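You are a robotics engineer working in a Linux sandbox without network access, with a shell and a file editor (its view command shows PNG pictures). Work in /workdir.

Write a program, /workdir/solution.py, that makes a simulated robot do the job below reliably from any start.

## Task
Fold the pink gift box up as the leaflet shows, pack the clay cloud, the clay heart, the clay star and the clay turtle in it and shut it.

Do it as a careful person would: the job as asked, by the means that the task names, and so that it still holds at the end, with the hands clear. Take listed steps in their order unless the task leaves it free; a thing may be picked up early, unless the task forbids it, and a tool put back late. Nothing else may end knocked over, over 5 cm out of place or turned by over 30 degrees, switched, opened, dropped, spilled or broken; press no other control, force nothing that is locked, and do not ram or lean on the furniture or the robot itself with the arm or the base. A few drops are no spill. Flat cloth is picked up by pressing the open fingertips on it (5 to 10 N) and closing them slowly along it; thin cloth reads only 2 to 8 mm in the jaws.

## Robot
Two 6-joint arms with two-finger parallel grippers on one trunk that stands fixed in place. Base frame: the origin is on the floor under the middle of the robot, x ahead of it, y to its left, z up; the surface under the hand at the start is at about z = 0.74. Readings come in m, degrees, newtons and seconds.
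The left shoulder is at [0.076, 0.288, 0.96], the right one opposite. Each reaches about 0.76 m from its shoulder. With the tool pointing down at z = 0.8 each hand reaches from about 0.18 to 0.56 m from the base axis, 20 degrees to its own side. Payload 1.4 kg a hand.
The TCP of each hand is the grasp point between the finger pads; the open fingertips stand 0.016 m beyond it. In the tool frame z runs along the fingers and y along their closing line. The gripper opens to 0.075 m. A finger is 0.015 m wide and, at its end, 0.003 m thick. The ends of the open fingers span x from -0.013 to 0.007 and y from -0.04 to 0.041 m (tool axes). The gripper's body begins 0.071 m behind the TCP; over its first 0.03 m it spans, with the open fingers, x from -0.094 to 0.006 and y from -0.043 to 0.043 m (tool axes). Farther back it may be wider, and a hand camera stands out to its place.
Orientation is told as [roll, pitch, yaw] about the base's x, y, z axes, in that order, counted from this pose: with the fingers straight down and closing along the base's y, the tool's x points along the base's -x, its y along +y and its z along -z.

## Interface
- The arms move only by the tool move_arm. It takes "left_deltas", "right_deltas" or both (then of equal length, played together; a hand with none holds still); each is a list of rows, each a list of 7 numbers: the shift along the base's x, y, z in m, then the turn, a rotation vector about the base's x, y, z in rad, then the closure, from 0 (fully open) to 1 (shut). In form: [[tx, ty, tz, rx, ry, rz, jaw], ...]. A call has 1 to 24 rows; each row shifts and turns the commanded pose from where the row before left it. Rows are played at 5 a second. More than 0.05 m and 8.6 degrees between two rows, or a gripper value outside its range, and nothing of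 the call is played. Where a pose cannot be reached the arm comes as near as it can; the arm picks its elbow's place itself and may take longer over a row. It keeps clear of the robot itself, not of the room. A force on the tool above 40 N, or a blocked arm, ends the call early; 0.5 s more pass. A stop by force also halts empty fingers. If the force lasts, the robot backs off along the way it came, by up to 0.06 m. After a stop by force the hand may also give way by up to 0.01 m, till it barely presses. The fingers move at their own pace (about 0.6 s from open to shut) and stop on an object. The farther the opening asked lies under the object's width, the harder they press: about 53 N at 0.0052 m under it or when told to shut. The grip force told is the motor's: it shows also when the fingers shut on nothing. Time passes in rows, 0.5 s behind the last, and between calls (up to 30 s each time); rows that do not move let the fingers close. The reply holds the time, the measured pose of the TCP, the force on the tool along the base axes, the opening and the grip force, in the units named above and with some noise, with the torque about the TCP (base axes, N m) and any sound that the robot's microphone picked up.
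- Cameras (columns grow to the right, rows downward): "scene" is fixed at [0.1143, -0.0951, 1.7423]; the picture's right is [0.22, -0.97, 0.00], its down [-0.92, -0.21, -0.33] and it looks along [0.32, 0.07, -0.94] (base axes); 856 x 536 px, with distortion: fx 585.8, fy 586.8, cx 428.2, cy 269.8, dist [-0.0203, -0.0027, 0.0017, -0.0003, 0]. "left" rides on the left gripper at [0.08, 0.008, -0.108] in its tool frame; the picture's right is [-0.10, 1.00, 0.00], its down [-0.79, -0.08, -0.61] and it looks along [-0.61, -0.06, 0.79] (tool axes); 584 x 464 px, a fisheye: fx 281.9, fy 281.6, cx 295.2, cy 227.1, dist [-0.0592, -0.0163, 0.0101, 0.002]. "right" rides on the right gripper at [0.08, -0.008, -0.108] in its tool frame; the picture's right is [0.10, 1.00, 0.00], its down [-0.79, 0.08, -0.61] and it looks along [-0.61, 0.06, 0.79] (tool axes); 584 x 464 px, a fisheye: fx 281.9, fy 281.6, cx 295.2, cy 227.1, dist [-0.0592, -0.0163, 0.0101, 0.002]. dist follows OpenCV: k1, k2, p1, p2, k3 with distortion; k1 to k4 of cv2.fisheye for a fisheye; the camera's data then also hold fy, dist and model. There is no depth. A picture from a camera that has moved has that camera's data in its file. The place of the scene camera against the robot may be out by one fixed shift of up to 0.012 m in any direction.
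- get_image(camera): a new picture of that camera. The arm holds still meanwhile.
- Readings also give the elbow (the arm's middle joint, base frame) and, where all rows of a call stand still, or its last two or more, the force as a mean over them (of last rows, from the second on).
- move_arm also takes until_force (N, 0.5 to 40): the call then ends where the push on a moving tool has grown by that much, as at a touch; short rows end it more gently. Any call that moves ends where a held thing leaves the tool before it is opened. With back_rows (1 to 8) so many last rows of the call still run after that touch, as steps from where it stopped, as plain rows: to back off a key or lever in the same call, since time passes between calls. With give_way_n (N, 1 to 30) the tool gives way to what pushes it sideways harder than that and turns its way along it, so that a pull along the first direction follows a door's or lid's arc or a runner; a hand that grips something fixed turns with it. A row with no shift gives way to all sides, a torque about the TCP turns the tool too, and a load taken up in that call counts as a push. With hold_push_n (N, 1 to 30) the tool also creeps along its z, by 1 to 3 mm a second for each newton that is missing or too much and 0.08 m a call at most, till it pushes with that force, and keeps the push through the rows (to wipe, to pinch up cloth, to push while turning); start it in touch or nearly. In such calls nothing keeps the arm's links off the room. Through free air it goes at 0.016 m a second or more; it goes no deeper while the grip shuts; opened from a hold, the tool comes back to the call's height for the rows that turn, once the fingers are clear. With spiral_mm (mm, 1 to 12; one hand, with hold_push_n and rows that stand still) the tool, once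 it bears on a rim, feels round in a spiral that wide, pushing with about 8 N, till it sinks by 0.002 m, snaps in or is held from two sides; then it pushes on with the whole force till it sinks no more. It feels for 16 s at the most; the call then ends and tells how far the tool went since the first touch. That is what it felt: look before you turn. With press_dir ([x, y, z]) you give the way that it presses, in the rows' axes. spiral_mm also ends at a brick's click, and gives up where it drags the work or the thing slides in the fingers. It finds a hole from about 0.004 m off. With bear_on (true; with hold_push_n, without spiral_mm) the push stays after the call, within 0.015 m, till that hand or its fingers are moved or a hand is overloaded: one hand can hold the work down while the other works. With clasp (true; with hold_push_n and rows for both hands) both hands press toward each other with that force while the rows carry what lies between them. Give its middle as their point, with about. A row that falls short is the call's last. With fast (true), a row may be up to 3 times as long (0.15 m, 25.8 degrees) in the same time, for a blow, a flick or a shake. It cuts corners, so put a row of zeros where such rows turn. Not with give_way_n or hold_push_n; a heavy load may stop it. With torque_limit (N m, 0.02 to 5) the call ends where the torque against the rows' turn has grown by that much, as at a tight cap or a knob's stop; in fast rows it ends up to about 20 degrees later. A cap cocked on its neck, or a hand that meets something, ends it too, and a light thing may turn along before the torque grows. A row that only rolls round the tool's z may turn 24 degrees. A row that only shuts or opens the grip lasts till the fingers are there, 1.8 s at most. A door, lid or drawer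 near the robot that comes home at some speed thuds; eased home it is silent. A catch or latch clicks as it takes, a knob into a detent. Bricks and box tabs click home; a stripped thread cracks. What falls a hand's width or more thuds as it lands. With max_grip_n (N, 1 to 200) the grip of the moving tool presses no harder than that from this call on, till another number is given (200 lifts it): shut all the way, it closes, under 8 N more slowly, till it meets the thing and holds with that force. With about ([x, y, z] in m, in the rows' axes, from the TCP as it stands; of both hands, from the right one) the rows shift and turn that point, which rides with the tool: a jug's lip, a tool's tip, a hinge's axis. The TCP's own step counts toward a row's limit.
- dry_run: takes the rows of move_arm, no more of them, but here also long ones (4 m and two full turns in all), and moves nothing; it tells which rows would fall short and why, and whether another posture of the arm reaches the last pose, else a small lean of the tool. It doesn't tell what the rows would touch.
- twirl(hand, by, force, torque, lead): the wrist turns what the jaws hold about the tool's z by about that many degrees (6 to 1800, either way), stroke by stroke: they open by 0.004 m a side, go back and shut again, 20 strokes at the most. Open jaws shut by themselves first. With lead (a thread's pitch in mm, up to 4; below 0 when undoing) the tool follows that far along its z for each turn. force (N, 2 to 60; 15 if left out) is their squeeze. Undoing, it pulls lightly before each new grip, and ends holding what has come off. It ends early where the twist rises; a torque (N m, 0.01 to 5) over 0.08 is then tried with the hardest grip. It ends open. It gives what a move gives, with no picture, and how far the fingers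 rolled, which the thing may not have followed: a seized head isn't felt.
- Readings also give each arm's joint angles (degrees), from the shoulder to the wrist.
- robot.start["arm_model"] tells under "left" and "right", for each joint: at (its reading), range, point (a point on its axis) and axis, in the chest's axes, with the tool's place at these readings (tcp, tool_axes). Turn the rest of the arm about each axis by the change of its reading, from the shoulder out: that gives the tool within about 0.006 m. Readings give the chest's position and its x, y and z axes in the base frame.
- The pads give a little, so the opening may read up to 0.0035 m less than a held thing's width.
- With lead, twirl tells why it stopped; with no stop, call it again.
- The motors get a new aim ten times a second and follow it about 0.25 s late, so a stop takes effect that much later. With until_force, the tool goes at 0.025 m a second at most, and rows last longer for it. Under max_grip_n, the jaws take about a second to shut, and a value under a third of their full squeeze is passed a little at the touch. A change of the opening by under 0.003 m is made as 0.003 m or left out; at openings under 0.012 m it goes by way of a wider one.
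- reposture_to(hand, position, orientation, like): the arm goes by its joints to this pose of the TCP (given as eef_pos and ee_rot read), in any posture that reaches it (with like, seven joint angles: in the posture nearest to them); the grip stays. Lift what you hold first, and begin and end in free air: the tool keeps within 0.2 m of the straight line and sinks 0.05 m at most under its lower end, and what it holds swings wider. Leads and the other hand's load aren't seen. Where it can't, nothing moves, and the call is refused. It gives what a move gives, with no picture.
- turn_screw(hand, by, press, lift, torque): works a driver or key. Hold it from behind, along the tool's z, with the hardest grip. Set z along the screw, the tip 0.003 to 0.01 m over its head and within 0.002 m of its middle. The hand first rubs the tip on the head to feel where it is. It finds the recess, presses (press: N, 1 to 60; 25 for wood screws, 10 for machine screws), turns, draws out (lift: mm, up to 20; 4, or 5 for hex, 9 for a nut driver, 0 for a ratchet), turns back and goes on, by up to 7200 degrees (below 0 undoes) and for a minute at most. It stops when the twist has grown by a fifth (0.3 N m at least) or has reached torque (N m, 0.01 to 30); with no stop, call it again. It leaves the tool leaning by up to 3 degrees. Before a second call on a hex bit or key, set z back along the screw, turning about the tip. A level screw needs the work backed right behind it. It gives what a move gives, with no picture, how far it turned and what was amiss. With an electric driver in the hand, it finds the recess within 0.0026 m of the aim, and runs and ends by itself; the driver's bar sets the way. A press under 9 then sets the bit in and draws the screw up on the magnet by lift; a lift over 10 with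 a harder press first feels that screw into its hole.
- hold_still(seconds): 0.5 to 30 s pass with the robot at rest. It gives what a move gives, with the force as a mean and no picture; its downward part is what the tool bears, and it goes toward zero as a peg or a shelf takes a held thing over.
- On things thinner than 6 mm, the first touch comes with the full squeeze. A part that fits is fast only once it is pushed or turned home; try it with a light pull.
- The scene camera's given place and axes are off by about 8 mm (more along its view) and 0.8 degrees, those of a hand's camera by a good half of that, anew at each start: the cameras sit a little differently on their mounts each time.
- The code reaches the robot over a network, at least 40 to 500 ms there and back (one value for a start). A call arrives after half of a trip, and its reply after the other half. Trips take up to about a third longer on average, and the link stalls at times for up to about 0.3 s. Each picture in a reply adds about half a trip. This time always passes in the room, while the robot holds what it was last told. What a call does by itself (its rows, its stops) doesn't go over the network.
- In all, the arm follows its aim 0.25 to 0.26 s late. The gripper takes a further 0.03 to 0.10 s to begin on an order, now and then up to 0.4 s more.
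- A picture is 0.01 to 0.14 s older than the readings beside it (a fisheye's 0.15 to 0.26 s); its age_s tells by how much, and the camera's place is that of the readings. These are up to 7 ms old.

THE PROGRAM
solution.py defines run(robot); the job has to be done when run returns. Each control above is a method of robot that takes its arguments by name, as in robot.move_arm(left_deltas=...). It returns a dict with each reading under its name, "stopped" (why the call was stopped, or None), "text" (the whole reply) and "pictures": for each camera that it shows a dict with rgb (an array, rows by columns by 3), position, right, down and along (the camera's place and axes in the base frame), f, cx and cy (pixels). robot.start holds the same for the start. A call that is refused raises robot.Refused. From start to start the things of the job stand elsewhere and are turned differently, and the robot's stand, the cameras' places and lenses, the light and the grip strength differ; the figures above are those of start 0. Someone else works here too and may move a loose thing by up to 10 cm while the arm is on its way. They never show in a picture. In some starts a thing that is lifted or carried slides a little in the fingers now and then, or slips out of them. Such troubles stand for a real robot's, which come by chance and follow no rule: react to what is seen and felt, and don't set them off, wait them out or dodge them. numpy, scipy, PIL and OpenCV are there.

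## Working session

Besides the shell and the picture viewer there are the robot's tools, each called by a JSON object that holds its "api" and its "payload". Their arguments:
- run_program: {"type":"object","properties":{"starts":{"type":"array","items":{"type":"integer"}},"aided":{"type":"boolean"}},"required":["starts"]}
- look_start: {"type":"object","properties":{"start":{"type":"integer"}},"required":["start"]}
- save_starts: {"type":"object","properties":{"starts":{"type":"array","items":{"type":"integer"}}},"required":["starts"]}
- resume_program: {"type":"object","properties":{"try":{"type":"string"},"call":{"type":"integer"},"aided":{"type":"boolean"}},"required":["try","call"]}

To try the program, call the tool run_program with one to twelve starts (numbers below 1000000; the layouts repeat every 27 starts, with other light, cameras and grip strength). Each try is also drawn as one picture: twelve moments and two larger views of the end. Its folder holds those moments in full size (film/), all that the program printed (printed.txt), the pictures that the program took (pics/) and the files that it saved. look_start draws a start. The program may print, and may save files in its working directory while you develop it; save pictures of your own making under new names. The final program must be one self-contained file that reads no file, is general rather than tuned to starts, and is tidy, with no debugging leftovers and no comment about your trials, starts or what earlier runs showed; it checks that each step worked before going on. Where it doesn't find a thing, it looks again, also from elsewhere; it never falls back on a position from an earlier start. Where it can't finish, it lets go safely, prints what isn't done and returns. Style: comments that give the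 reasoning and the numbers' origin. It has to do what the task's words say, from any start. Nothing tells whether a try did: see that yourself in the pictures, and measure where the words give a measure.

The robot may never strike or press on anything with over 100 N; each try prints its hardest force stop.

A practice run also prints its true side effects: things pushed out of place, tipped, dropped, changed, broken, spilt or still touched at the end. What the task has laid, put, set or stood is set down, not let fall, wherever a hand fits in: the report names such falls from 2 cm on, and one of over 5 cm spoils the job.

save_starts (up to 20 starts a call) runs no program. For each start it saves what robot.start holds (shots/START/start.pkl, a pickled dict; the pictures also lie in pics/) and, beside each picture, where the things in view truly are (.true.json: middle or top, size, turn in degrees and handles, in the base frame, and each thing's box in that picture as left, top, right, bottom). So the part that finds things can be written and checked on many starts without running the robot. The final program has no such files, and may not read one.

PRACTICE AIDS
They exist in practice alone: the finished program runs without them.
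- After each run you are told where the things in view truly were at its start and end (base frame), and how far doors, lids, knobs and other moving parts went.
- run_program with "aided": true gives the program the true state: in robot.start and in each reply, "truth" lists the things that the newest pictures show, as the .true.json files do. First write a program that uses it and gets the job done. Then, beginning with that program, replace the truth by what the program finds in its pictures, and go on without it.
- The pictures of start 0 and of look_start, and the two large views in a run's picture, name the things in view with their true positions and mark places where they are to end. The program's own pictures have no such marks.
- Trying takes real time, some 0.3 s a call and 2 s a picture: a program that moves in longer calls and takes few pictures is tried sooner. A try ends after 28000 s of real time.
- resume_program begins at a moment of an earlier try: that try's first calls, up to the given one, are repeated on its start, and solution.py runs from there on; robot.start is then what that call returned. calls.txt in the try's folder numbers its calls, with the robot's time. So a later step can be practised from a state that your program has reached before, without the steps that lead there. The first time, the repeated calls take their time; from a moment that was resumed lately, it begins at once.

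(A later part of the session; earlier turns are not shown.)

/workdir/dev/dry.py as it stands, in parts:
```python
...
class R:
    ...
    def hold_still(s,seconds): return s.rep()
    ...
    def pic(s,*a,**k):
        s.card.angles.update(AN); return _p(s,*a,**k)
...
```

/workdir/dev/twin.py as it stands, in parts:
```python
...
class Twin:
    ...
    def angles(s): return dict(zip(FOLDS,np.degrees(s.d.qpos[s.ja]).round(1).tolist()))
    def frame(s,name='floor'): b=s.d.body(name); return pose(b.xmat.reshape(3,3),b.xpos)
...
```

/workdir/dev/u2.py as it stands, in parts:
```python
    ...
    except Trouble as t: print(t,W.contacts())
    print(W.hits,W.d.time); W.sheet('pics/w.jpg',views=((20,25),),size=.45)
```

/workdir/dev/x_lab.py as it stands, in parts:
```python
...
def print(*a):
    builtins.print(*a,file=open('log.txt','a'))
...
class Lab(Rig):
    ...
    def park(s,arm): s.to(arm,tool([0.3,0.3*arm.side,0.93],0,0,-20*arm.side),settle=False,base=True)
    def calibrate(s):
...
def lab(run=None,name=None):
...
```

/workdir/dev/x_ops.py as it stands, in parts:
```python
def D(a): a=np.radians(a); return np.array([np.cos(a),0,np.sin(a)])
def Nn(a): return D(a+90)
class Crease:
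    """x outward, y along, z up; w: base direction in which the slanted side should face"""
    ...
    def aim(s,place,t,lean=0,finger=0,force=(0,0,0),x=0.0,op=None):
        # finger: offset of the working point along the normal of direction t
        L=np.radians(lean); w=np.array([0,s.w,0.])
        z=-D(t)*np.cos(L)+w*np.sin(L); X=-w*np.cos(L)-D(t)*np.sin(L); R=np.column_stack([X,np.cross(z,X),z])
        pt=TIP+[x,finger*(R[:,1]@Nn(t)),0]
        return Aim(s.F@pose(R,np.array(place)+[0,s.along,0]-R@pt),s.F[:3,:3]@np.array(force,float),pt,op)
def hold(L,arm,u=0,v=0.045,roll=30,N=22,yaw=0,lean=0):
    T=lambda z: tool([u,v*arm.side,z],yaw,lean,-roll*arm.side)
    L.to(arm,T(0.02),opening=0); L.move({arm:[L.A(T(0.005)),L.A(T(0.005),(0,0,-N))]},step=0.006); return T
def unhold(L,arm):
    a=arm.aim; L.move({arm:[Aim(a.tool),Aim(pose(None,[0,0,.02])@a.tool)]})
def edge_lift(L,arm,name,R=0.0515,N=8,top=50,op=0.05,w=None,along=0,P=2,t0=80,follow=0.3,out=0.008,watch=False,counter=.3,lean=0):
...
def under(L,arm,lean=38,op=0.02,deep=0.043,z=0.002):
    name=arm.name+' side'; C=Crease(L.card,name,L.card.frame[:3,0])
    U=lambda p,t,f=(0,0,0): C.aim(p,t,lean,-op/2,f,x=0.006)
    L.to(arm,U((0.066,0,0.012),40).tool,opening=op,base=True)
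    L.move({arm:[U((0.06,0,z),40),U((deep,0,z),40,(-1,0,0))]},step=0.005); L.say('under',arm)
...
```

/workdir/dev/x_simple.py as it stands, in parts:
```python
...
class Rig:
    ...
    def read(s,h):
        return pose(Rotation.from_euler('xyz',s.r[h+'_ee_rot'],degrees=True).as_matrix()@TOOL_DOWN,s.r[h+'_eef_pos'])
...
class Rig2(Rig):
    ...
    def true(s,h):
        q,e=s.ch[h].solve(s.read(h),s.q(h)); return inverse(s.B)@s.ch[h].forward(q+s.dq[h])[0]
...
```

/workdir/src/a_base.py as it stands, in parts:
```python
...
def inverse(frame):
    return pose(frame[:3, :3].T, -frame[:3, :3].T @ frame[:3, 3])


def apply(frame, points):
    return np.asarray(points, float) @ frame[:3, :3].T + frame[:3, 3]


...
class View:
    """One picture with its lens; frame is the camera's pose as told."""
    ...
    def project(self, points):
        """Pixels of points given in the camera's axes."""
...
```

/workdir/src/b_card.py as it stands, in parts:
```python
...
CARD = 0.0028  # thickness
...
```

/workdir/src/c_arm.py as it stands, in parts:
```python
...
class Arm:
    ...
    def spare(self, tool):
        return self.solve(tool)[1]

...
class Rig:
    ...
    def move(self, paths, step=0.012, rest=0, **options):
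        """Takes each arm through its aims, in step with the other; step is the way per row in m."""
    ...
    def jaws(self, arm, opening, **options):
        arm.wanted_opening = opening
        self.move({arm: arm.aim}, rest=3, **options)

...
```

View /workdir/pics/leaf.png

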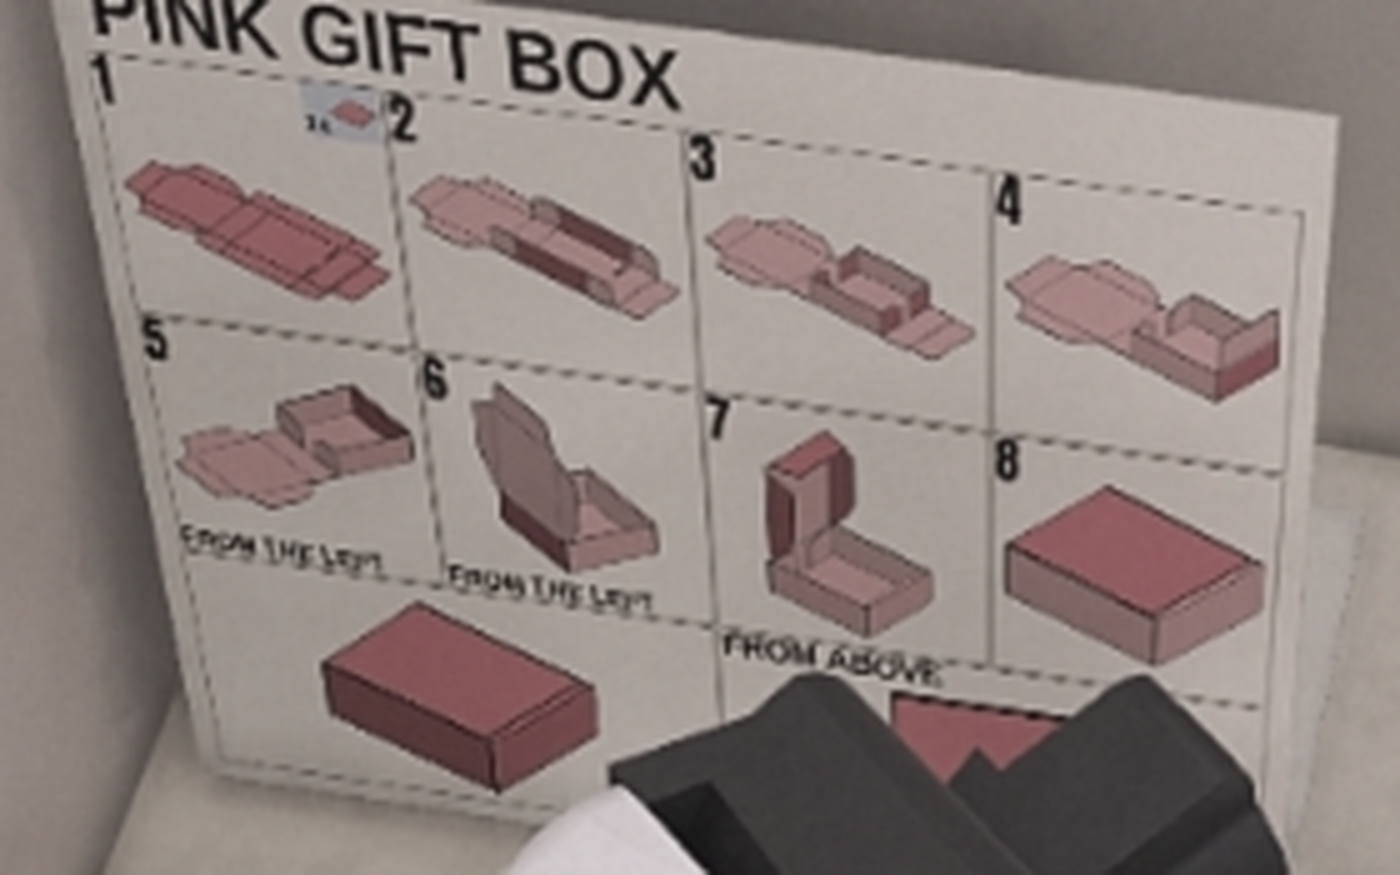

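```bash
cd /workdir; cat dev/e5.py dev/e6.py dev/mk.sh dev/lg.sh dev/dry.py; python - <<'E'
import json
for n in range(27):
    T={}
    for c in ('scene','left','right'):
        for t in json.load(open(f'shots/{n}/pics/000_{c}.true.json'))['things']: T[t['name']]=t
    b=T['pink gift box']; print(n,b['centre'][:2],b['yaw']+90,' '.join('%s(%.2f,%.2f)'%(k[5],*T[k]['centre'][:2]) for k in sorted(T) if k.startswith('clay')),[ (k,T[k].get('centre')) for k in T if not k.startswith(('clay','pink'))])
E
```

```text
def run(robot):
    g=resumed_end(robot,'014_start2','014_start2',1,1-0.02/0.075)
    H=lambda v,z,f: g.push('left',tool([0,v,z],0,0,-30),f)
    def P(a,r=0.028,dn=0):
        c,s=np.cos(np.radians(a)),np.sin(np.radians(a))
        return g.push('right',tool([0,-0.0765-r*c,0.0014+r*s],0,0,90-a),(0,0,-dn))
    g.mv(right=P(67),left=[H(0.05,0.005,(0,0,0)),H(0.07,0.05,(0,0,0)),tool([0,0.28,0.15])],tag='up')
    g.mv(right=[P(67)]*4,jr=1,tag='grip',max_grip_n=30); g.pic('right')
    for top in (130,150):
        g.mv(right=[P(a,dn=3) for a in range(70,top+1,5)],jr=1,tag='fold'); g.pic('right'); g.pic('scene')
        g.mv(right=[P(a,dn=1) for a in range(top,84,-5)],tag='back')
        g.mv(right=[P(85)]*3,jr=0.4,tag='open'); g.pic('right')
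        robot.hold_still(seconds=10); g.pic('right')
        if top==130: g.mv(right=[P(80)]*4,jr=1,tag='grip')
    g.save()
def run(robot):
    g=Rig(robot); rng=np.random.default_rng(1)
    for i in range(14):
        W={h:tool([rng.uniform(.28,.42),s*rng.uniform(.14,.25),rng.uniform(.82,.92)],s*rng.uniform(-60,20),rng.uniform(0,25),-s*rng.uniform(-10,35)) for h,s in (('left',1),('right',-1))}
        g.go(left=[W['left']]*2,right=[W['right']]*2)
        for k in range(3):
            W={h:pose(turn(rng.normal(size=3)*0.02)@T[:3,:3],T[:3,3]+rng.normal(size=3)*0.004) for h,T in W.items()}
            g.go(left=[W['left']]*2,right=[W['right']]*2)
    g.save()
#!/bin/sh
cd /workdir; cat src/a_base.py src/b_card.py src/c_arm.py dev/x_lab.py "$@" > solution.py; python3 -m py_compile solution.py
#!/bin/sh
cd /workdir; d=$(ls -d runs/* | tail -1); echo $d; cat $d/log.txt
"""kinematic dry run of solution.py (resumed or not): perfect tracking, no truth"""
import pickle,os,sys,re,builtins
os.makedirs('/tmp/dry',exist_ok=True); os.chdir('/tmp/dry'); open('log.txt','w')
src=open('/workdir/solution.py').read(); G={}; exec(compile(src,'solution.py','exec'),G); globals().update({k:G[k] for k in ('np','pose','turn','Rotation','TOOL_DOWN')})
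m=re.search(r"^@lab\('(\w+)','(\w+)'\)",src,re.M); n=int(m[1].split('start')[1]) if m else int(sys.argv[1])
class R:
    class Refused(Exception): pass
    def __init__(s):
        s.start=pickle.load(open(f'/workdir/shots/{n}/start.pkl','rb')); s.t=0
        import json; s.start['truth']=[t for c in ('scene','left','right') for t in json.load(open(f'/workdir/shots/{n}/pics/000_{c}.true.json'))['things']]
        s.T={h:pose(Rotation.from_euler('xyz',s.start[h+'_ee_rot'],degrees=True).as_matrix()@TOOL_DOWN,s.start[h+'_eef_pos']) for h in ('left','right')}; s.o={h:.075 for h in s.T}
        if m:
            d=pickle.load(open(f'/workdir/runs/{m[1]}/{m[2]}.pkl','rb')); s.T={h:d[h]['reading'] for h in s.T}; print('resume',m[1],'call',d['n'])
    def rep(s):
        r={'stopped':None,'clock':s.t}
        for h,T in s.T.items(): r.update({h+'_eef_pos':T[:3,3],h+'_ee_rot':Rotation.from_matrix(T[:3,:3]@TOOL_DOWN).as_euler('xyz',degrees=True),h+'_opening':s.o[h],h+'_contact_force':[0,0,0]})
        return r
    def move_arm(s,**k):
        for h in s.T:
            for r in k.get(h+'_deltas',[]):
                assert np.linalg.norm(r[:3])<=.05 and np.linalg.norm(r[3:6])<=.15 and 0<=r[6]<=1 and len(k[h+'_deltas'])<=24
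                s.T[h]=pose(turn(r[3:6])@s.T[h][:3,:3],s.T[h][:3,3]+r[:3]); s.o[h]=.075*(1-r[6])
        s.t+=.5+.2*max(len(k.get(h+'_deltas',[])) for h in s.T); return s.rep()
    def dry_run(s,**k): return {'text':'every row'}
    def hold_still(s,seconds): return s.rep()
    def get_image(s,camera): return {'pictures':s.start['pictures'],'truth':[]}
import types
if len(sys.argv)>1 and "=" in sys.argv[-1]:
    _p=G["Lab"].pic; AN=eval("dict(%s)"%sys.argv[-1])
    def pic(s,*a,**k):
        s.card.angles.update(AN); return _p(s,*a,**k)
    G["Lab"].pic=pic
G['Rig'].settle=lambda *a,**k:None
r=R(); G['run'](r); t=open('log.txt').read()
print(t if '-v' in sys.argv else '\n'.join(l for l in t.split('\n') if not l.startswith('  pic') and ' tip ' not in l)); print('time',round(r.t))
0 [0.353, -0.079] 3.0 c(0.47,0.23) h(0.51,0.09) s(0.49,-0.35) t(0.67,-0.24) []
1 [0.334, -0.034] -16.0 c(0.36,0.29) h(0.43,0.16) s(0.59,-0.29) t(0.50,-0.25) []
2 [0.339, -0.055] -11.0 c(0.51,0.21) h(0.36,0.21) s(0.74,-0.22) t(0.51,-0.26) []
3 [0.416, -0.057] 260.0 c(0.64,0.15) h(0.59,-0.27) s(0.26,-0.20) t(0.22,-0.06) []
4 [0.302, 0.079] -12.0 c(0.35,0.31) h(0.33,0.42) s(0.57,-0.14) t(0.29,-0.10) [('box leaflet', [0.595, 0.403, 0.873])]
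5 [0.371, 0.045] -13.0 c(0.48,0.33) h(0.39,0.23) s(0.47,-0.21) t(0.55,-0.18) []
6 [0.41, -0.146] -11.0 c(0.50,0.07) h(0.49,0.16) s(0.59,-0.35) t(0.47,-0.35) []
7 [0.335, -0.003] -37.0 c(0.52,0.17) h(0.41,0.20) s(0.32,-0.29) t(0.53,-0.31) []
8 [0.397, 0.055] -26.0 c(0.45,0.26) h(0.33,0.28) s(0.61,-0.21) t(0.76,-0.13) []
9 [0.364, -0.062] -3.0 c(0.41,0.22) h(0.53,0.11) s(0.69,-0.21) t(0.53,-0.24) []
10 [0.394, -0.111] -5.0 c(0.33,0.15) h(0.47,0.31) s(0.55,-0.30) t(0.65,-0.31) []
11 [0.322, -0.081] 8.0 c(0.44,0.14) h(0.41,0.30) s(0.62,-0.19) t(0.70,-0.26) []
12 [0.406, -0.143] 5.0 c(0.37,0.25) h(0.41,0.12) s(0.58,-0.32) t(0.46,-0.33) []
13 [0.378, -0.087] -15.0 c(0.46,0.30) h(0.41,0.19) s(0.49,-0.28) t(0.42,-0.28) []
14 [0.396, -0.045] -31.0 c(0.52,0.11) h(0.41,0.23) s(0.63,-0.31) t(0.77,-0.16) []
15 [0.391, -0.077] 10.0 c(0.44,0.29) h(0.54,0.20) s(0.72,-0.17) t(0.53,-0.24) []
16 [0.425, -0.007] -3.0 c(0.34,0.22) h(0.47,0.32) s(0.38,-0.27) t(0.46,-0.20) []
17 [0.313, -0.11] -16.0 c(0.48,0.10) h(0.40,0.05) s(0.59,-0.30) t(0.25,-0.30) []
18 [0.363, -0.071] 1.0 c(0.47,0.23) h(0.35,0.13) s(0.62,-0.23) t(0.56,-0.30) []
19 [0.35, 0.018] -3.0 c(0.42,0.21) h(0.34,0.32) s(0.48,-0.17) t(0.37,-0.17) []
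20 [0.406, -0.016] -18.0 c(0.45,0.25) h(0.33,0.18) s(0.49,-0.20) t(0.76,-0.18) []
21 [0.367, -0.116] 8.0 c(0.31,0.13) h(0.46,0.17) s(0.40,-0.27) t(0.55,-0.32) []
22 [0.452, -0.051] -27.0 c(0.51,0.16) h(0.50,0.31) s(0.65,-0.33) t(0.48,-0.33) []
23 [0.342, -0.066] -10.0 c(0.33,0.14) h(0.49,0.19) s(0.44,-0.28) t(0.70,-0.24) []
24 [0.448, -0.052] -38.0 c(0.51,0.19) h(0.35,0.17) s(0.32,-0.26) t(0.63,-0.36) []
25 [0.336, -0.076] 8.0 c(0.33,0.12) h(0.50,0.18) s(0.62,-0.26) t(0.43,-0.30) []
26 [0.341, -0.169] 5.0 c(0.34,0.03) h(0.41,0.12) s(0.39,-0.39) t(0.70,-0.40) []
```

```bash
cd /workdir; cat > dev/e15.py <<'E'
@lab()
def run(L):
    R,Lf=L.right,L.left; name='left side'; t0=time.time()
    L.calibrate(); L.park(Lf); hold(L,R,v=.03,N=24)
    for k in range(4):
        edge_lift(L,Lf,name,N=13+k,top=50,P=2.5)
        if L.card.angles[name]>8: break
    under(L,Lf); C=Crease(L.card,name,L.card.frame[:3,0]); lean=38; op=.02; arm=Lf
    U=lambda p,t,f=(0,0,0): C.aim(p,t,lean,-op/2,f,x=0.006)
    L.move({arm:[U(r*D(a)-Nn(a)*CARD/2,max(40,a),a/18*Nn(a)) for a,r in ((15,.039),(25,.036),(35,.03),(45,.024),(55,.022)) if a>L.card.angles[name]]},step=0.008)
    P=lambda a,dn=0: C.aim(0.022*D(a),a,lean,0,(0,0,-dn),x=0.006)
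    arm.wanted_opening=0; L.move({arm:P(55)},step=0.003,rest=2,max_grip_n=30); unhold(L,R); L.park(R); top=140
    while arm.spare(P(top).tool)<3: top-=1
    for dw in (0,0,10,60):
        L.move({arm:[P(a,3) for a in np.linspace(80,top,8)]},rest=1); L.pic(arm.name,tag='top dwell %d'%dw)
        for t in (dw/2,dw/2):
            if t: L.robot.hold_still(seconds=t)
        L.move({arm:[P(a,1) for a in np.linspace(top,83,7)]}); L.jaws(arm,0.035); L.pic(arm.name,tag='rest'); print('angle',L.card.angles[name])
        if dw==60: L.robot.hold_still(seconds=30); L.pic(arm.name,'scene','right',tag='later'); print('angle',L.card.angles[name])
        else: L.jaws(arm,0)
    print('clock',L.robot.last['clock'],'wall',time.time()-t0)
E
dev/mk.sh dev/x_ops.py dev/e15.py; for s in 10 13 15 18; do python dev/dry.py $s | tail -3; done
```

```text
time 20


time 19


time 28
clock 106.59999999999997 wall 3.0248491764068604

time 107
```

```bash
cd /workdir; for s in 10 15 0 9 1 23 25 11; do echo $s; python dev/dry.py $s | tail -6 | cut -c1-150; done
```

```text
10
  File "solution.py", line 526, in travel
    raise Trouble(f"the {arm.name} hand cannot reach that far")
Trouble: the left hand cannot reach that far


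time 20
15
  File "solution.py", line 526, in travel
    raise Trouble(f"the {arm.name} hand cannot reach that far")
Trouble: the left hand cannot reach that far


time 28
0
angle 20.0
angle 20.0
angle 20.0
clock 104.79999999999997 wall 2.64542293548584

time 105
9
angle 20.0
angle 20.0
angle 20.0
clock 108.59999999999998 wall 2.7985007762908936

time 109
1
angle 20.0
angle 20.0
angle 20.0
clock 114.4 wall 2.6605870723724365

time 114
23
angle 20.0
angle 20.0
angle 20.0
clock 109.49999999999999 wall 2.655111312866211

time 109
25
  File "solution.py", line 526, in travel
    raise Trouble(f"the {arm.name} hand cannot reach that far")
Trouble: the left hand cannot reach that far


time 51
11
  File "solution.py", line 526, in travel
    raise Trouble(f"the {arm.name} hand cannot reach that far")
Trouble: the left hand cannot reach that far


time 51
```

{"api": "run_program", "payload": {"starts": [0,9,1,23], "aided": true}}

```text
start 0: the program ran to its end; ended at 266 s after 89 calls; force stops 0; side effects: none; picture: runs/037_start0/film.png
truly, at the start (base frame, m): pink gift box middle [0.353, -0.079, 0.741], turned -87.0 degrees; clay cloud middle [0.467, 0.232, 0.749], turned -117.0 degrees; pink gift box inside top [0.354, -0.079, 0.743], turned -87.0 degrees; clay heart middle [0.505, 0.09, 0.749], turned -57.0 degrees; clay star middle [0.49, -0.348, 0.749], turned -131.0 degrees; clay turtle middle [0.666, -0.236, 0.749], turned 84.0 degrees; pink gift box left side middle [0.348, 0.023, 0.741], turned to -0.0 degrees (shut 90.0, open 0.0); pink gift box right side middle [0.357, -0.181, 0.741], turned to -0.0 degrees (shut 90.0, open 0.0); pink gift box right front ear middle [0.25, -0.186, 0.741], turned to -0.0 degrees (shut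 90.0, open 0.0); pink gift box left front ear middle [0.241, 0.018, 0.741], turned to -0.0 degrees (shut 90.0, open 0.0); pink gift box left back ear middle [0.455, 0.028, 0.741], turned to 0.0 degrees (shut 90.0, open 0.0); pink gift box right back ear middle [0.464, -0.176, 0.741], turned to 0.0 degrees (shut 90.0, open 0.0); pink gift box front wall middle [0.245, -0.084, 0.741], turned to -0.0 degrees (shut 90.0, open 0.0); pink gift box wall top middle [0.217, -0.085, 0.741], turned to -0.0 degrees (shut 90.0, open 0.0); pink gift box inner wall middle [0.188, -0.087, 0.741], turned to 0.0 degrees (shut 90.0, open 0.0); pink gift box back wall middle [0.46, -0.074, 0.741], turned to -0.0 degrees (shut 90.0, open 0.0)
truly, at the end (base frame, m): pink gift box middle [0.358, -0.08, 0.742], turned -89.0 degrees; clay cloud middle [0.467, 0.232, 0.749], turned -117.0 degrees; pink gift box inside top [0.36, -0.08, 0.743], turned -89.0 degrees; clay heart middle [0.505, 0.09, 0.749], turned -57.0 degrees; clay star middle [0.49, -0.348, 0.749], turned -131.0 degrees; clay turtle middle [0.666, -0.236, 0.749], turned 84.0 degrees; pink gift box left side middle [0.357, 0.002, 0.767], turned to 79.0 degrees (shut 90.0, open 0.0); pink gift box left front ear middle [0.249, 0.0, 0.767], turned to 0.0 degrees (shut 90.0, open 0.0); pink gift box left back ear middle [0.463, 0.004, 0.767], turned to 0.0 degrees (shut 90.0, open 0.0); pink gift box front wall middle [0.251, -0.082, 0.742], turned to 0.0 degrees (shut 90.0, open 0.0); pink gift box wall top middle [0.222, -0.082, 0.742], turned to -0.0 degrees (shut 90.0, open 0.0); pink gift box back wall middle [0.465, -0.078, 0.742], turned to -0.0 degrees (shut 90.0, open 0.0); pink gift box inner wall middle [0.194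, -0.083, 0.742], turned to 0.0 degrees (shut 90.0, open 0.0); pink gift box right side middle [0.36, -0.182, 0.742], turned to 0.2 degrees (shut 90.0, open 0.0); pink gift box right front ear middle [0.253, -0.184, 0.742], turned to 0.0 degrees (shut 90.0, open 0.0); pink gift box right back ear middle [0.467, -0.18, 0.742], turned to 0.1 degrees (shut 90.0, open 0.0)
truly, parts that move: pink gift box left side turns from 90 (shut) to 0 (open) degrees: -0 at the start, -0 to 132.9 on the way, 79 at the end; pink gift box right side turns from 90 (shut) to 0 (open) degrees: -0 at the start, -0 to 0.3 on the way, 0.2 at the end; pink gift box right front ear turns from 90 (shut) to 0 (open) degrees: -0 at the start, -0 to 0.1 on the way, 0 at the end; pink gift box left front ear turns from 90 (shut) to 0 (open) degrees: -0 at the start, -0 to -0 on the way, 0 at the end; pink gift box left back ear turns from 90 (shut) to 0 (open) degrees: 0 at the start, 0 to 0 on the way, 0 at the end; pink gift box right back ear turns from 90 (shut) to 0 (open) degrees: 0 at the start, 0 to 0.1 on the way, 0.1 at the end; pink gift box front wall turns from 90 (shut) to 0 (open) degrees: -0 at the start, -0 to 0.1 on the way, 0 at the end; pink gift box wall top turns from 90 (shut) to 0 (open) degrees: -0 at the start, -0 to -0 on the way, -0 at the end

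start 9: the program ran to its end; ended at 293 s after 107 calls; force stops 0; side effects: none; picture: runs/037_start9/film.png
truly, at the start (base frame, m): pink gift box middle [0.364, -0.062, 0.741], turned -93.0 degrees; clay cloud middle [0.415, 0.217, 0.749], turned 173.0 degrees; pink gift box inside top [0.365, -0.062, 0.743], turned -93.0 degrees; clay heart middle [0.53, 0.111, 0.749], turned 108.0 degrees; clay star middle [0.685, -0.208, 0.749], turned 128.0 degrees; clay turtle middle [0.528, -0.243, 0.749], turned 2.0 degrees; pink gift box right side middle [0.358, -0.164, 0.741], turned to -0.0 degrees (shut 90.0, open 0.0); pink gift box right front ear middle [0.25, -0.157, 0.741], turned to -0.0 degrees (shut 90.0, open 0.0); pink gift box right back ear middle [0.464, -0.17, 0.741], turned to 0.0 degrees (shut 90.0, open 0.0); pink gift box left front ear middle [0.263, 0.047, 0.741], turned to -0.0 degrees (shut 90.0, open 0.0); pink gift box front wall middle [0.257, -0.055, 0.741], turned to -0.0 degrees (shut 90.0, open 0.0); pink gift box left side middle [0.37, 0.04, 0.741], turned to -0.0 degrees (shut 90.0, open 0.0); pink gift box wall top middle [0.228, -0.054, 0.741], turned to -0.0 degrees (shut 90.0, open 0.0); pink gift box back wall middle [0.471, -0.068, 0.741], turned to -0.0 degrees (shut 90.0, open 0.0); pink gift box inner wall middle [0.199, -0.052, 0.741], turned to 0.0 degrees (shut 90.0, open 0.0); pink gift box left back ear middle [0.476, 0.034, 0.741], turned to 0.0 degrees (shut 90.0, open 0.0)
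truly, at the end (base frame, m): pink gift box middle [0.365, -0.063, 0.742], turned -94.0 degrees; clay cloud middle [0.415, 0.217, 0.749], turned 173.0 degrees; pink gift box inside top [0.367, -0.063, 0.743], turned -94.0 degrees; clay heart middle [0.53, 0.111, 0.749], turned 108.0 degrees; clay star middle [0.685, -0.208, 0.749], turned 128.0 degrees; clay turtle middle [0.528, -0.243, 0.749], turned 2.0 degrees; pink gift box left side middle [0.372, 0.039, 0.742], turned to 0.0 degrees (shut 90.0, open 0.0); pink gift box left front ear middle [0.264, 0.046, 0.742], turned to 0.0 degrees (shut 90.0, open 0.0); pink gift box left back ear middle [0.478, 0.032, 0.742], turned to 0.0 degrees (shut 90.0, open 0.0); pink gift box front wall middle [0.258, -0.056, 0.742], turned to 0.0 degrees (shut 90.0, open 0.0); pink gift box wall top middle [0.229, -0.054, 0.742], turned to -0.0 degrees (shut 90.0, open 0.0); pink gift box back wall middle [0.472, -0.07, 0.742], turned to -0.0 degrees (shut 90.0, open 0.0); pink gift box inner wall middle [0.201, -0.052, 0.742], turned to -0.0 degrees (shut 90.0, open 0.0); pink gift box right side middle [0.358, -0.165, 0.742], turned to 0.1 degrees (shut 90.0, open 0.0); pink gift box right front ear middle [0.251, -0.158, 0.742], turned to 0.0 degrees (shut 90.0, open 0.0); pink gift box right back ear middle [0.465, -0.172, 0.742], turned to 0.0 degrees (shut 90.0, open 0.0)
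truly, parts that move: pink gift box right side turns from 90 (shut) to 0 (open) degrees: -0 at the start, -0 to 0.1 on the way, 0.1 at the end; pink gift box right front ear turns from 90 (shut) to 0 (open) degrees: -0 at the start, -0 to -0 on the way, 0 at the end; pink gift box right back ear turns from 90 (shut) to 0 (open) degrees: 0 at the start, 0 to 0 on the way, 0 at the end; pink gift box left front ear turns from 90 (shut) to 0 (open) degrees: -0 at the start, -0 to -0 on the way, 0 at the end; pink gift box front wall turns from 90 (shut) to 0 (open) degrees: -0 at the start, -0 to -0 on the way, 0 at the end; pink gift box left side turns from 90 (shut) to 0 (open) degrees: -0 at the start, -0 to 13.3 on the way, 0 at the end; pink gift box wall top turns from 90 (shut) to 0 (open) degrees: -0 at the start, -0 to -0 on the way, -0 at the end; pink gift box back wall turns from 90 (shut) to 0 (open) degrees: -0 at the start, -0 to -0 on the way, -0 at the end

start 1: the program ran to its end; ended at 319 s after 108 calls; force stops 0; side effects: none; picture: runs/037_start1/film.png
truly, at the start (base frame, m): pink gift box middle [0.334, -0.034, 0.741], turned -106.0 degrees; clay cloud middle [0.365, 0.286, 0.749], turned -68.0 degrees; pink gift box inside top [0.335, -0.034, 0.743], turned -106.0 degrees; clay heart middle [0.432, 0.156, 0.749], turned 53.0 degrees; clay star middle [0.586, -0.293, 0.749], turned 86.0 degrees; clay turtle middle [0.5, -0.25, 0.749], turned -169.0 degrees; pink gift box left front ear middle [0.257, 0.093, 0.741], turned to -0.0 degrees (shut 90.0, open 0.0); pink gift box front wall middle [0.23, -0.005, 0.741], turned to -0.0 degrees (shut 90.0, open 0.0); pink gift box wall top middle [0.202, 0.002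, 0.741], turned to -0.0 degrees (shut 90.0, open 0.0); pink gift box left side middle [0.361, 0.064, 0.741], turned to -0.0 degrees (shut 90.0, open 0.0); pink gift box inner wall middle [0.175, 0.01, 0.741], turned to 0.0 degrees (shut 90.0, open 0.0); pink gift box right front ear middle [0.203, -0.104, 0.741], turned to -0.0 degrees (shut 90.0, open 0.0); pink gift box left back ear middle [0.464, 0.036, 0.741], turned to 0.0 degrees (shut 90.0, open 0.0); pink gift box right side middle [0.306, -0.132, 0.741], turned to -0.0 degrees (shut 90.0, open 0.0); pink gift box back wall middle [0.437, -0.063, 0.741], turned to -0.0 degrees (shut 90.0, open 0.0); pink gift box right back ear middle [0.409, -0.161, 0.741], turned to 0.0 degrees (shut 90.0, open 0.0)
truly, at the end (base frame, m): pink gift box middle [0.348, -0.039, 0.742], turned -107.0 degrees; clay cloud middle [0.365, 0.286, 0.749], turned -68.0 degrees; pink gift box inside top [0.35, -0.039, 0.743], turned -107.0 degrees; clay heart middle [0.432, 0.156, 0.749], turned 53.0 degrees; clay star middle [0.586, -0.293, 0.749], turned 86.0 degrees; clay turtle middle [0.5, -0.25, 0.749], turned -169.0 degrees; pink gift box left side middle [0.372, 0.038, 0.767], turned to 82.7 degrees (shut 90.0, open 0.0); pink gift box left front ear middle [0.269, 0.07, 0.767], turned to -1.2 degrees (shut 90.0, open 0.0); pink gift box front wall middle [0.246, -0.007, 0.742], turned to 0.6 degrees (shut 90.0, open 0.0); pink gift box left back ear middle [0.474, 0.007, 0.767], turned to -1.2 degrees (shut 90.0, open 0.0); pink gift box wall top middle [0.218, 0.001, 0.742], turned to -0.0 degrees (shut 90.0, open 0.0); pink gift box inner wall middle [0.191, 0.009, 0.742], turned to 0.0 degrees (shut 90.0, open 0.0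); pink gift box back wall middle [0.451, -0.07, 0.742], turned to 0.0 degrees (shut 90.0, open 0.0); pink gift box right side middle [0.318, -0.136, 0.742], turned to 0.1 degrees (shut 90.0, open 0.0); pink gift box right front ear middle [0.216, -0.105, 0.742], turned to 0.6 degrees (shut 90.0, open 0.0); pink gift box right back ear middle [0.421, -0.167, 0.742], turned to 0.1 degrees (shut 90.0, open 0.0)
truly, parts that move: pink gift box left front ear turns from 90 (shut) to 0 (open) degrees: -0 at the start, -7.2 to -0 on the way, -1.2 at the end; pink gift box front wall turns from 90 (shut) to 0 (open) degrees: -0 at the start, -0 to 0.7 on the way, 0.6 at the end; pink gift box wall top turns from 90 (shut) to 0 (open) degrees: -0 at the start, -0 to -0 on the way, -0 at the end; pink gift box left side turns from 90 (shut) to 0 (open) degrees: -0 at the start, -0 to 139.8 on the way, 82.7 at the end; pink gift box inner wall turns from 90 (shut) to 0 (open) degrees: 0 at the start, 0 to 0 on the way, 0 at the end; pink gift box right front ear turns from 90 (shut) to 0 (open) degrees: -0 at the start, -0 to 0.6 on the way, 0.6 at the end; pink gift box left back ear turns from 90 (shut) to 0 (open) degrees: 0 at the start, -7.5 to 0 on the way, -1.2 at the end; pink gift box right side turns from 90 (shut) to 0 (open) degrees: -0 at the start, -0 to 0.1 on the way, 0.1 at the end

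start 23: the program ran to its end; ended at 296 s after 108 calls; force stops 0; side effects: none; picture: runs/037_start23/film.png
truly, at the start (base frame, m): pink gift box middle [0.342, -0.066, 0.741], turned -100.0 degrees; clay cloud middle [0.328, 0.141, 0.749], turned -33.0 degrees; pink gift box inside top [0.344, -0.066, 0.743], turned -100.0 degrees; clay heart middle [0.494, 0.191, 0.749], turned -65.0 degrees; clay star middle [0.444, -0.276, 0.749], turned 81.0 degrees; clay turtle middle [0.697, -0.238, 0.749], turned -87.0 degrees; pink gift box right side middle [0.324, -0.167, 0.741], turned to -0.0 degrees (shut 90.0, open 0.0); pink gift box right back ear middle [0.429, -0.185, 0.741], turned to 0.0 degrees (shut 90.0, open 0.0); pink gift box right front ear middle [0.218, -0.147, 0.741], turned to -0.0 degrees (shut 90.0, open 0.0); pink gift box left front ear middle [0.255, 0.053, 0.741], turned to -0.0 degrees (shut 90.0, open 0.0); pink gift box back wall middle [0.448, -0.085, 0.741], turned to -0.0 degrees (shut 90.0, open 0.0); pink gift box front wall middle [0.237, -0.047, 0.741], turned to -0.0 degrees (shut 90.0, open 0.0); pink gift box left side middle [0.36, 0.035, 0.741], turned to -0.0 degrees (shut 90.0, open 0.0); pink gift box right lid wing middle [0.535, -0.194, 0.741], turned to 0.0 degrees (shut 90.0, open 0.0); pink gift box wall top middle [0.208, -0.042, 0.741], turned to -0.0 degrees (shut 90.0, open 0.0); pink gift box inner wall middle [0.18, -0.037, 0.741], turned to 0.0 degrees (shut 90.0, open 0.0)
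truly, at the end (base frame, m): pink gift box middle [0.343, -0.07, 0.742], turned -101.0 degrees; clay cloud middle [0.328, 0.141, 0.749], turned -33.0 degrees; pink gift box inside top [0.345, -0.07, 0.743], turned -101.0 degrees; clay heart middle [0.494, 0.191, 0.749], turned -65.0 degrees; clay star middle [0.444, -0.276, 0.749], turned 81.0 degrees; clay turtle middle [0.697, -0.238, 0.749], turned -87.0 degrees; pink gift box left side middle [0.362, 0.031, 0.743], turned to 3.3 degrees (shut 90.0, open 0.0); pink gift box left front ear middle [0.257, 0.051, 0.743], turned to 0.2 degrees (shut 90.0, open 0.0); pink gift box left back ear middle [0.467, 0.01, 0.743], turned to 0.1 degrees (shut 90.0, open 0.0); pink gift box front wall middle [0.238, -0.05, 0.742], turned to 0.1 degrees (shut 90.0, open 0.0); pink gift box back wall middle [0.449, -0.09, 0.742], turned to -0.0 degrees (shut 90.0, open 0.0); pink gift box wall top middle [0.209, -0.044, 0.742], turned to 0.0 degrees (shut 90.0, open 0.0); pink gift box inner wall middle [0.181, -0.039, 0.742], turned to -0.0 degrees (shut 90.0, open 0.0); pink gift box right side middle [0.324, -0.17, 0.742], turned to 0.0 degrees (shut 90.0, open 0.0); pink gift box right front ear middle [0.218, -0.15, 0.742], turned to 0.0 degrees (shut 90.0, open 0.0); pink gift box left lid wing middle [0.569, -0.02, 0.742], turned to 0.0 degrees (shut 90.0, open 0.0)
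truly, parts that move: pink gift box right side turns from 90 (shut) to 0 (open) degrees: -0 at the start, -0 to -0 on the way, 0 at the end; pink gift box right back ear turns from 90 (shut) to 0 (open) degrees: 0 at the start, 0 to 0 on the way, 0 at the end; pink gift box right front ear turns from 90 (shut) to 0 (open) degrees: -0 at the start, -0 to -0 on the way, 0 at the end; pink gift box left front ear turns from 90 (shut) to 0 (open) degrees: -0 at the start, -0 to 0.2 on the way, 0.2 at the end; pink gift box back wall turns from 90 (shut) to 0 (open) degrees: -0 at the start, -0 to -0 on the way, -0 at the end; pink gift box front wall turns from 90 (shut) to 0 (open) degrees: -0 at the start, -0 to 0.1 on the way, 0.1 at the end; pink gift box left side turns from 90 (shut) to 0 (open) degrees: -0 at the start, -0 to 18.3 on the way, 3.3 at the end; pink gift box right lid wing turns from 90 (shut) to 0 (open) degrees: 0 at the start, 0 to 0 on the way, 0 at the end
```

```bash
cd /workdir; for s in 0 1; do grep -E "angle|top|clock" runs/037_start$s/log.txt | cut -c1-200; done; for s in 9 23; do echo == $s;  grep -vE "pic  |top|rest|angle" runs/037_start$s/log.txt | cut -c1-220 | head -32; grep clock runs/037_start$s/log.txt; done
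```

```text
  pic top dwell 0 60 {'box': ([0.354, -0.087, 0.742], 2.0, 0), 'left side': 130.1}
angle 69.4
  pic top dwell 0 66 {'box': ([0.354, -0.084, 0.741], 1.0, 0), 'left side': 132.2}
angle 73.9
  pic top dwell 10 72 {'box': ([0.358, -0.082, 0.741], 2.0, 0), 'left side': 132.8}
angle 78.9
  pic top dwell 60 80 {'box': ([0.36, -0.081, 0.741], 2.0, 0), 'left side': 132.6}
angle 79.0
angle 79.0
clock 264.8 wall 516.7421624660492
  pic top dwell 0 79 {'box': ([0.335, -0.042, 0.741], -16.0, 0), 'left side': 137.8, 'left front ear': -3.5, 'left back ear': -3.6}
angle 74.4
  pic top dwell 0 85 {'box': ([0.341, -0.04, 0.741], -17.0, 0), 'left side': 138.6, 'left front ear': -5.1, 'left back ear': -5.2}
angle 79.1
  pic top dwell 10 91 {'box': ([0.346, -0.04, 0.741], -17.0, 0), 'left side': 139.2, 'left front ear': -5.7, 'left back ear': -5.8}
angle 82.7
  pic top dwell 60 99 {'box': ([0.351, -0.041, 0.741], -17.0, 0), 'left side': 139.0, 'left front ear': -5.5, 'front': 0.0, 'left back ear': -5.6}
angle 82.7
angle 82.7
clock 317.3 wall 617.5568523406982
== 9
right dq [0.07, -1.25, 1.7, -2.2, -0.26, 0.33] [-0.2 -5.3  0.2]
left dq [0.22, 1.04, -1.98, 3.42, -1.63, 2.67] [ 1.5 -0.6  1.1]
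seat 33 l tip [ -0.3 112.6   4.5] off [-0.3  1.3  0.1] [ 0.1  0.  -0.2] F [0.1, -1.0, 9.8] op 49.8 spare 52 {'card': 6}
in 34 l tip [-0.  98.4  7.4] off [-0.  -5.   3.1] [-1.4 -0.  -0.1] F [-1.9, 14.3, 1.6] op 51.1 spare 52 {'card': -1}
arc 35 l tip [-1.9 96.8 10.5] off [ -1.9  11.4 -27.5] [ 1.6  0.7 -0.1] F [-2.6, 14.6, -0.4] op 51.1 spare 30 {'card': 4}
  pic arc 36 {'box': ([0.364, -0.062, 0.741], -3.0, 0), 'left side': 12.9}
  pic lifted 38 {'box': ([0.364, -0.062, 0.741], -3.0, 0), 'left side': -0.0}
seat 43 l tip [ -3.2 111.3   4.5] off [-3.2 -0.1  0.2] [ 0.2  0.2 -0.5] F [0.3, 0.4, 10.0] op 49.9 spare 52 {'card': 6}
in 44 l tip [-1.8 97.5  8. ] off [-1.8 -5.9  3.6] [-1.7 -0.1 -0.2] F [-4.3, 17.2, 0.1] op 51.4 spare 52 {'card': -1}
arc 45 l tip [-3.7 96.3 10.9] off [ -3.7  10.8 -27.2] [ 2.   1.1 -0.5] F [-2.8, 17.0, -0.3] op 51.1 spare 30 {'card': 4}
  pic arc 46 {'box': ([0.364, -0.062, 0.741], -4.0, 0), 'left side': 13.3}
  pic lifted 48 {'box': ([0.364, -0.062, 0.741], -4.0, 0), 'left side': 0.1}
seat 53 l tip [ -0.2 112.6   4.4] off [-0.2  1.2  0.1] [ 0.2 -0.2  0. ] F [-0.6, -0.3, 9.6] op 49.8 spare 52 {'card': 5}
in 54 l tip [ 1.  97.   7.8] off [ 1.  -6.4  3.4] [-1.8 -0.5  0.2] F [-0.9, 16.3, 1.1] op 51.4 spare 51 {'card': -1}
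arc 55 l tip [-0.6 96.1 10.4] off [ -0.6  10.6 -27.6] [ 1.7 -0.2  0.2] F [-2.4, 17.2, -0.1] op 51.2 spare 29 {'card': 4}
  pic arc 56 {'box': ([0.364, -0.063, 0.741], -4.0, 0), 'left side': 13.0}
  pic lifted 58 {'box': ([0.364, -0.063, 0.741], -4.0, 0), 'left side': 0.2}
seat 62 l tip [  4.6 110.4   4.6] off [ 4.6 -1.   0.2] [-0.2 -0.8 -0.1] F [0.2, 0.1, 8.3] op 49.8 spare 52 {'card': 6}
in 63 l tip [ 4.1 97.1  7.5] off [ 4.1 -6.3  3.2] [-1.7 -0.8  0.2] F [-4.3, 21.1, 1.7] op 51.5 spare 51 {'card': -2}
arc 64 l tip [ 2.6 96.5  8.7] off [  2.6  11.1 -29.4] [1.6 0.2 0.2] F [-1.4, 18.4, 0.6] op 51.4 spare 29 {'card': 2}
  pic arc 65 {'box': ([0.364, -0.063, 0.741], -4.0, 0), 'left side': 10.8}
  pic lifted 67 {'box': ([0.364, -0.063, 0.741], -4.0, 0), 'left side': 0.2}
under 72 l tip [  9.9 124.   11.1] off [ 5.2  8.1 -2.3] [ 1.3 -0.5  1.8] F [-0.5, 6.8, 4.1] op 20.2 spare 17 {'card': 1}
  pic later 107 {'box': ([0.365, -0.063, 0.742], -4.0, 0)}
clock 291.7 wall 472.85527992248535
clock 291.7 wall 472.85527992248535
== 23
right dq [-1.68, 1.33, -2.21, 3.71, -1.52, -2.12] [-7.2  1.6  4.5]
left dq [1.19, 1.2, -2.0, 3.99, -1.26, -0.42] [ 2.5  0.7 -0.6]
seat 33 l tip [  1.3 111.6   5.3] off [1.3 0.2 1. ] [ 0.1 -0.2  0.2] F [1.3, -0.2, 9.1] op 49.6 spare 51 {'card': 6}
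in 34 l tip [ 3.  97.2  8.7] off [ 3.  -6.1  4.3] [-1.9 -0.6  0.6] F [-0.2, 14.4, 2.0] op 51.0 spare 51 {'card': 0}
arc 35 l tip [ 7.2 26.4 23.3] off [  7.2 -59.1 -14.7] [-10.4  -2.7  -0.9] F [-1.6, 0.2, -0.4] op 50.0 spare 31 {'card': 17, 'arm': 14}
  pic arc 36 {'box': ([0.342, -0.066, 0.741], -10.0, 0)}
  pic lifted 38 {'box': ([0.342, -0.066, 0.741], -10.0, 0), 'left side': 0.1}
seat 43 l tip [  0.7 113.2   5.6] off [0.7 1.8 1.3] [ 0.1 -0.2 -0. ] F [-1.6, 0.2, 7.7] op 49.6 spare 51 {'card': 7}
in 44 l tip [ 3.5 96.8  9.6] off [ 3.5 -6.6  5.3] [-1.8 -0.5  0.3] F [0.6, 15.3, -1.2] op 51.3 spare 51 {'card': 1}
arc 45 l tip [ 1.6 93.9 17.3] off [  1.6   8.5 -20.8] [ 0.9  0.  -0.1] F [-1.4, 15.0, -0.1] op 51.3 spare 31 {'card': 11}
  pic arc 46 {'box': ([0.342, -0.067, 0.741], -10.0, 0), 'left side': 18.3}
  pic lifted 48 {'box': ([0.342, -0.067, 0.741], -10.0, 0), 'left side': 3.0}
seat 53 l tip [ -0.3 113.1   5.3] off [-0.3  1.7  1. ] [0.3 0.3 0.1] F [0.1, -1.9, 10.2] op 49.6 spare 51 {'card': 6}
in 54 l tip [ 2.4 96.7  8.6] off [ 2.4 -6.7  4.3] [-1.9 -0.7  0.7] F [-0.3, 17.1, 2.0] op 51.3 spare 51 {'card': -2}
arc 55 l tip [-1.9 95.3 12.9] off [ -1.9   9.9 -25.1] [1.3 1.  0.3] F [-1.6, 17.2, 1.2] op 51.3 spare 31 {'card': 6}
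  pic arc 56 {'box': ([0.342, -0.067, 0.741], -10.0, 0), 'left side': 15.7}
  pic lifted 58 {'box': ([0.342, -0.067, 0.741], -10.0, 0), 'left side': 3.6}
seat 63 l tip [  1.9 113.9   5.5] off [1.9 2.5 1.2] [ 0.1 -0.5 -0.3] F [0.8, 0.0, 9.6] op 49.6 spare 51 {'card': 6}
in 64 l tip [ 4.2 96.   9.3] off [ 4.2 -7.4  4.9] [-2.1 -1.2  0.3] F [0.8, 15.6, 1.7] op 51.3 spare 51 {'card': -2}
arc 65 l tip [-0.2 94.6 14.4] off [ -0.2   9.1 -23.7] [1.3 0.6 0.1] F [0.1, 18.0, 1.3] op 51.3 spare 31 {'card': 8}
  pic arc 66 {'box': ([0.342, -0.067, 0.741], -10.0, 0), 'left side': 17.0}
  pic lifted 68 {'box': ([0.342, -0.067, 0.741], -10.0, 0), 'left side': 4.0}
under 73 l tip [  6.3 123.8  11.5] off [ 1.6  7.9 -1.9] [ 0.7 -0.4  1.3] F [-1.0, 7.6, 4.1] op 20.1 spare 19 {'card': 1, 'things': -4}
  pic later 108 {'box': ([0.343, -0.07, 0.742], -11.0, 0)}
clock 294.2 wall 467.7279222011566
clock 294.2 wall 467.7279222011566
```

```bash
cd /workdir
cat > dev/v1.py <<'E'
for f in ('src/a_base.py','src/b_card.py'): exec(open('/workdir/'+f).read())
import pickle
ims=[]
for n in range(27):
    st=pickle.load(open(f'shots/{n}/start.pkl','rb')); v=View(st['pictures']['scene'])
    X,Y=np.meshgrid(np.arange(1.05,.05,-.004),np.arange(.7,-.6,-.004),indexing='ij'); px=v.project(apply(inverse(v.frame),np.dstack([X,Y,X*0+.74]))).astype('float32')
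    im=cv2.remap(v.rgb,px[...,0],px[...,1],1)[...,::-1].copy()
    for x in (.2,.4,.6,.8):
        for y in (-.4,-.2,0,.2,.4): cv2.circle(im,(int((.7-y)/.004),int((1.05-x)/.004)),1,(255,0,0),-1)
    cv2.putText(im,str(n),(3,16),0,.6,(0,255,255),2); ims.append(im)
ims+=[ims[0]*0]*3
cv2.imwrite('pics/w.jpg',np.vstack([np.hstack(ims[i:i+6]) for i in range(0,30,6)]))
E
python dev/v1.py
```

```text
(no output)
```

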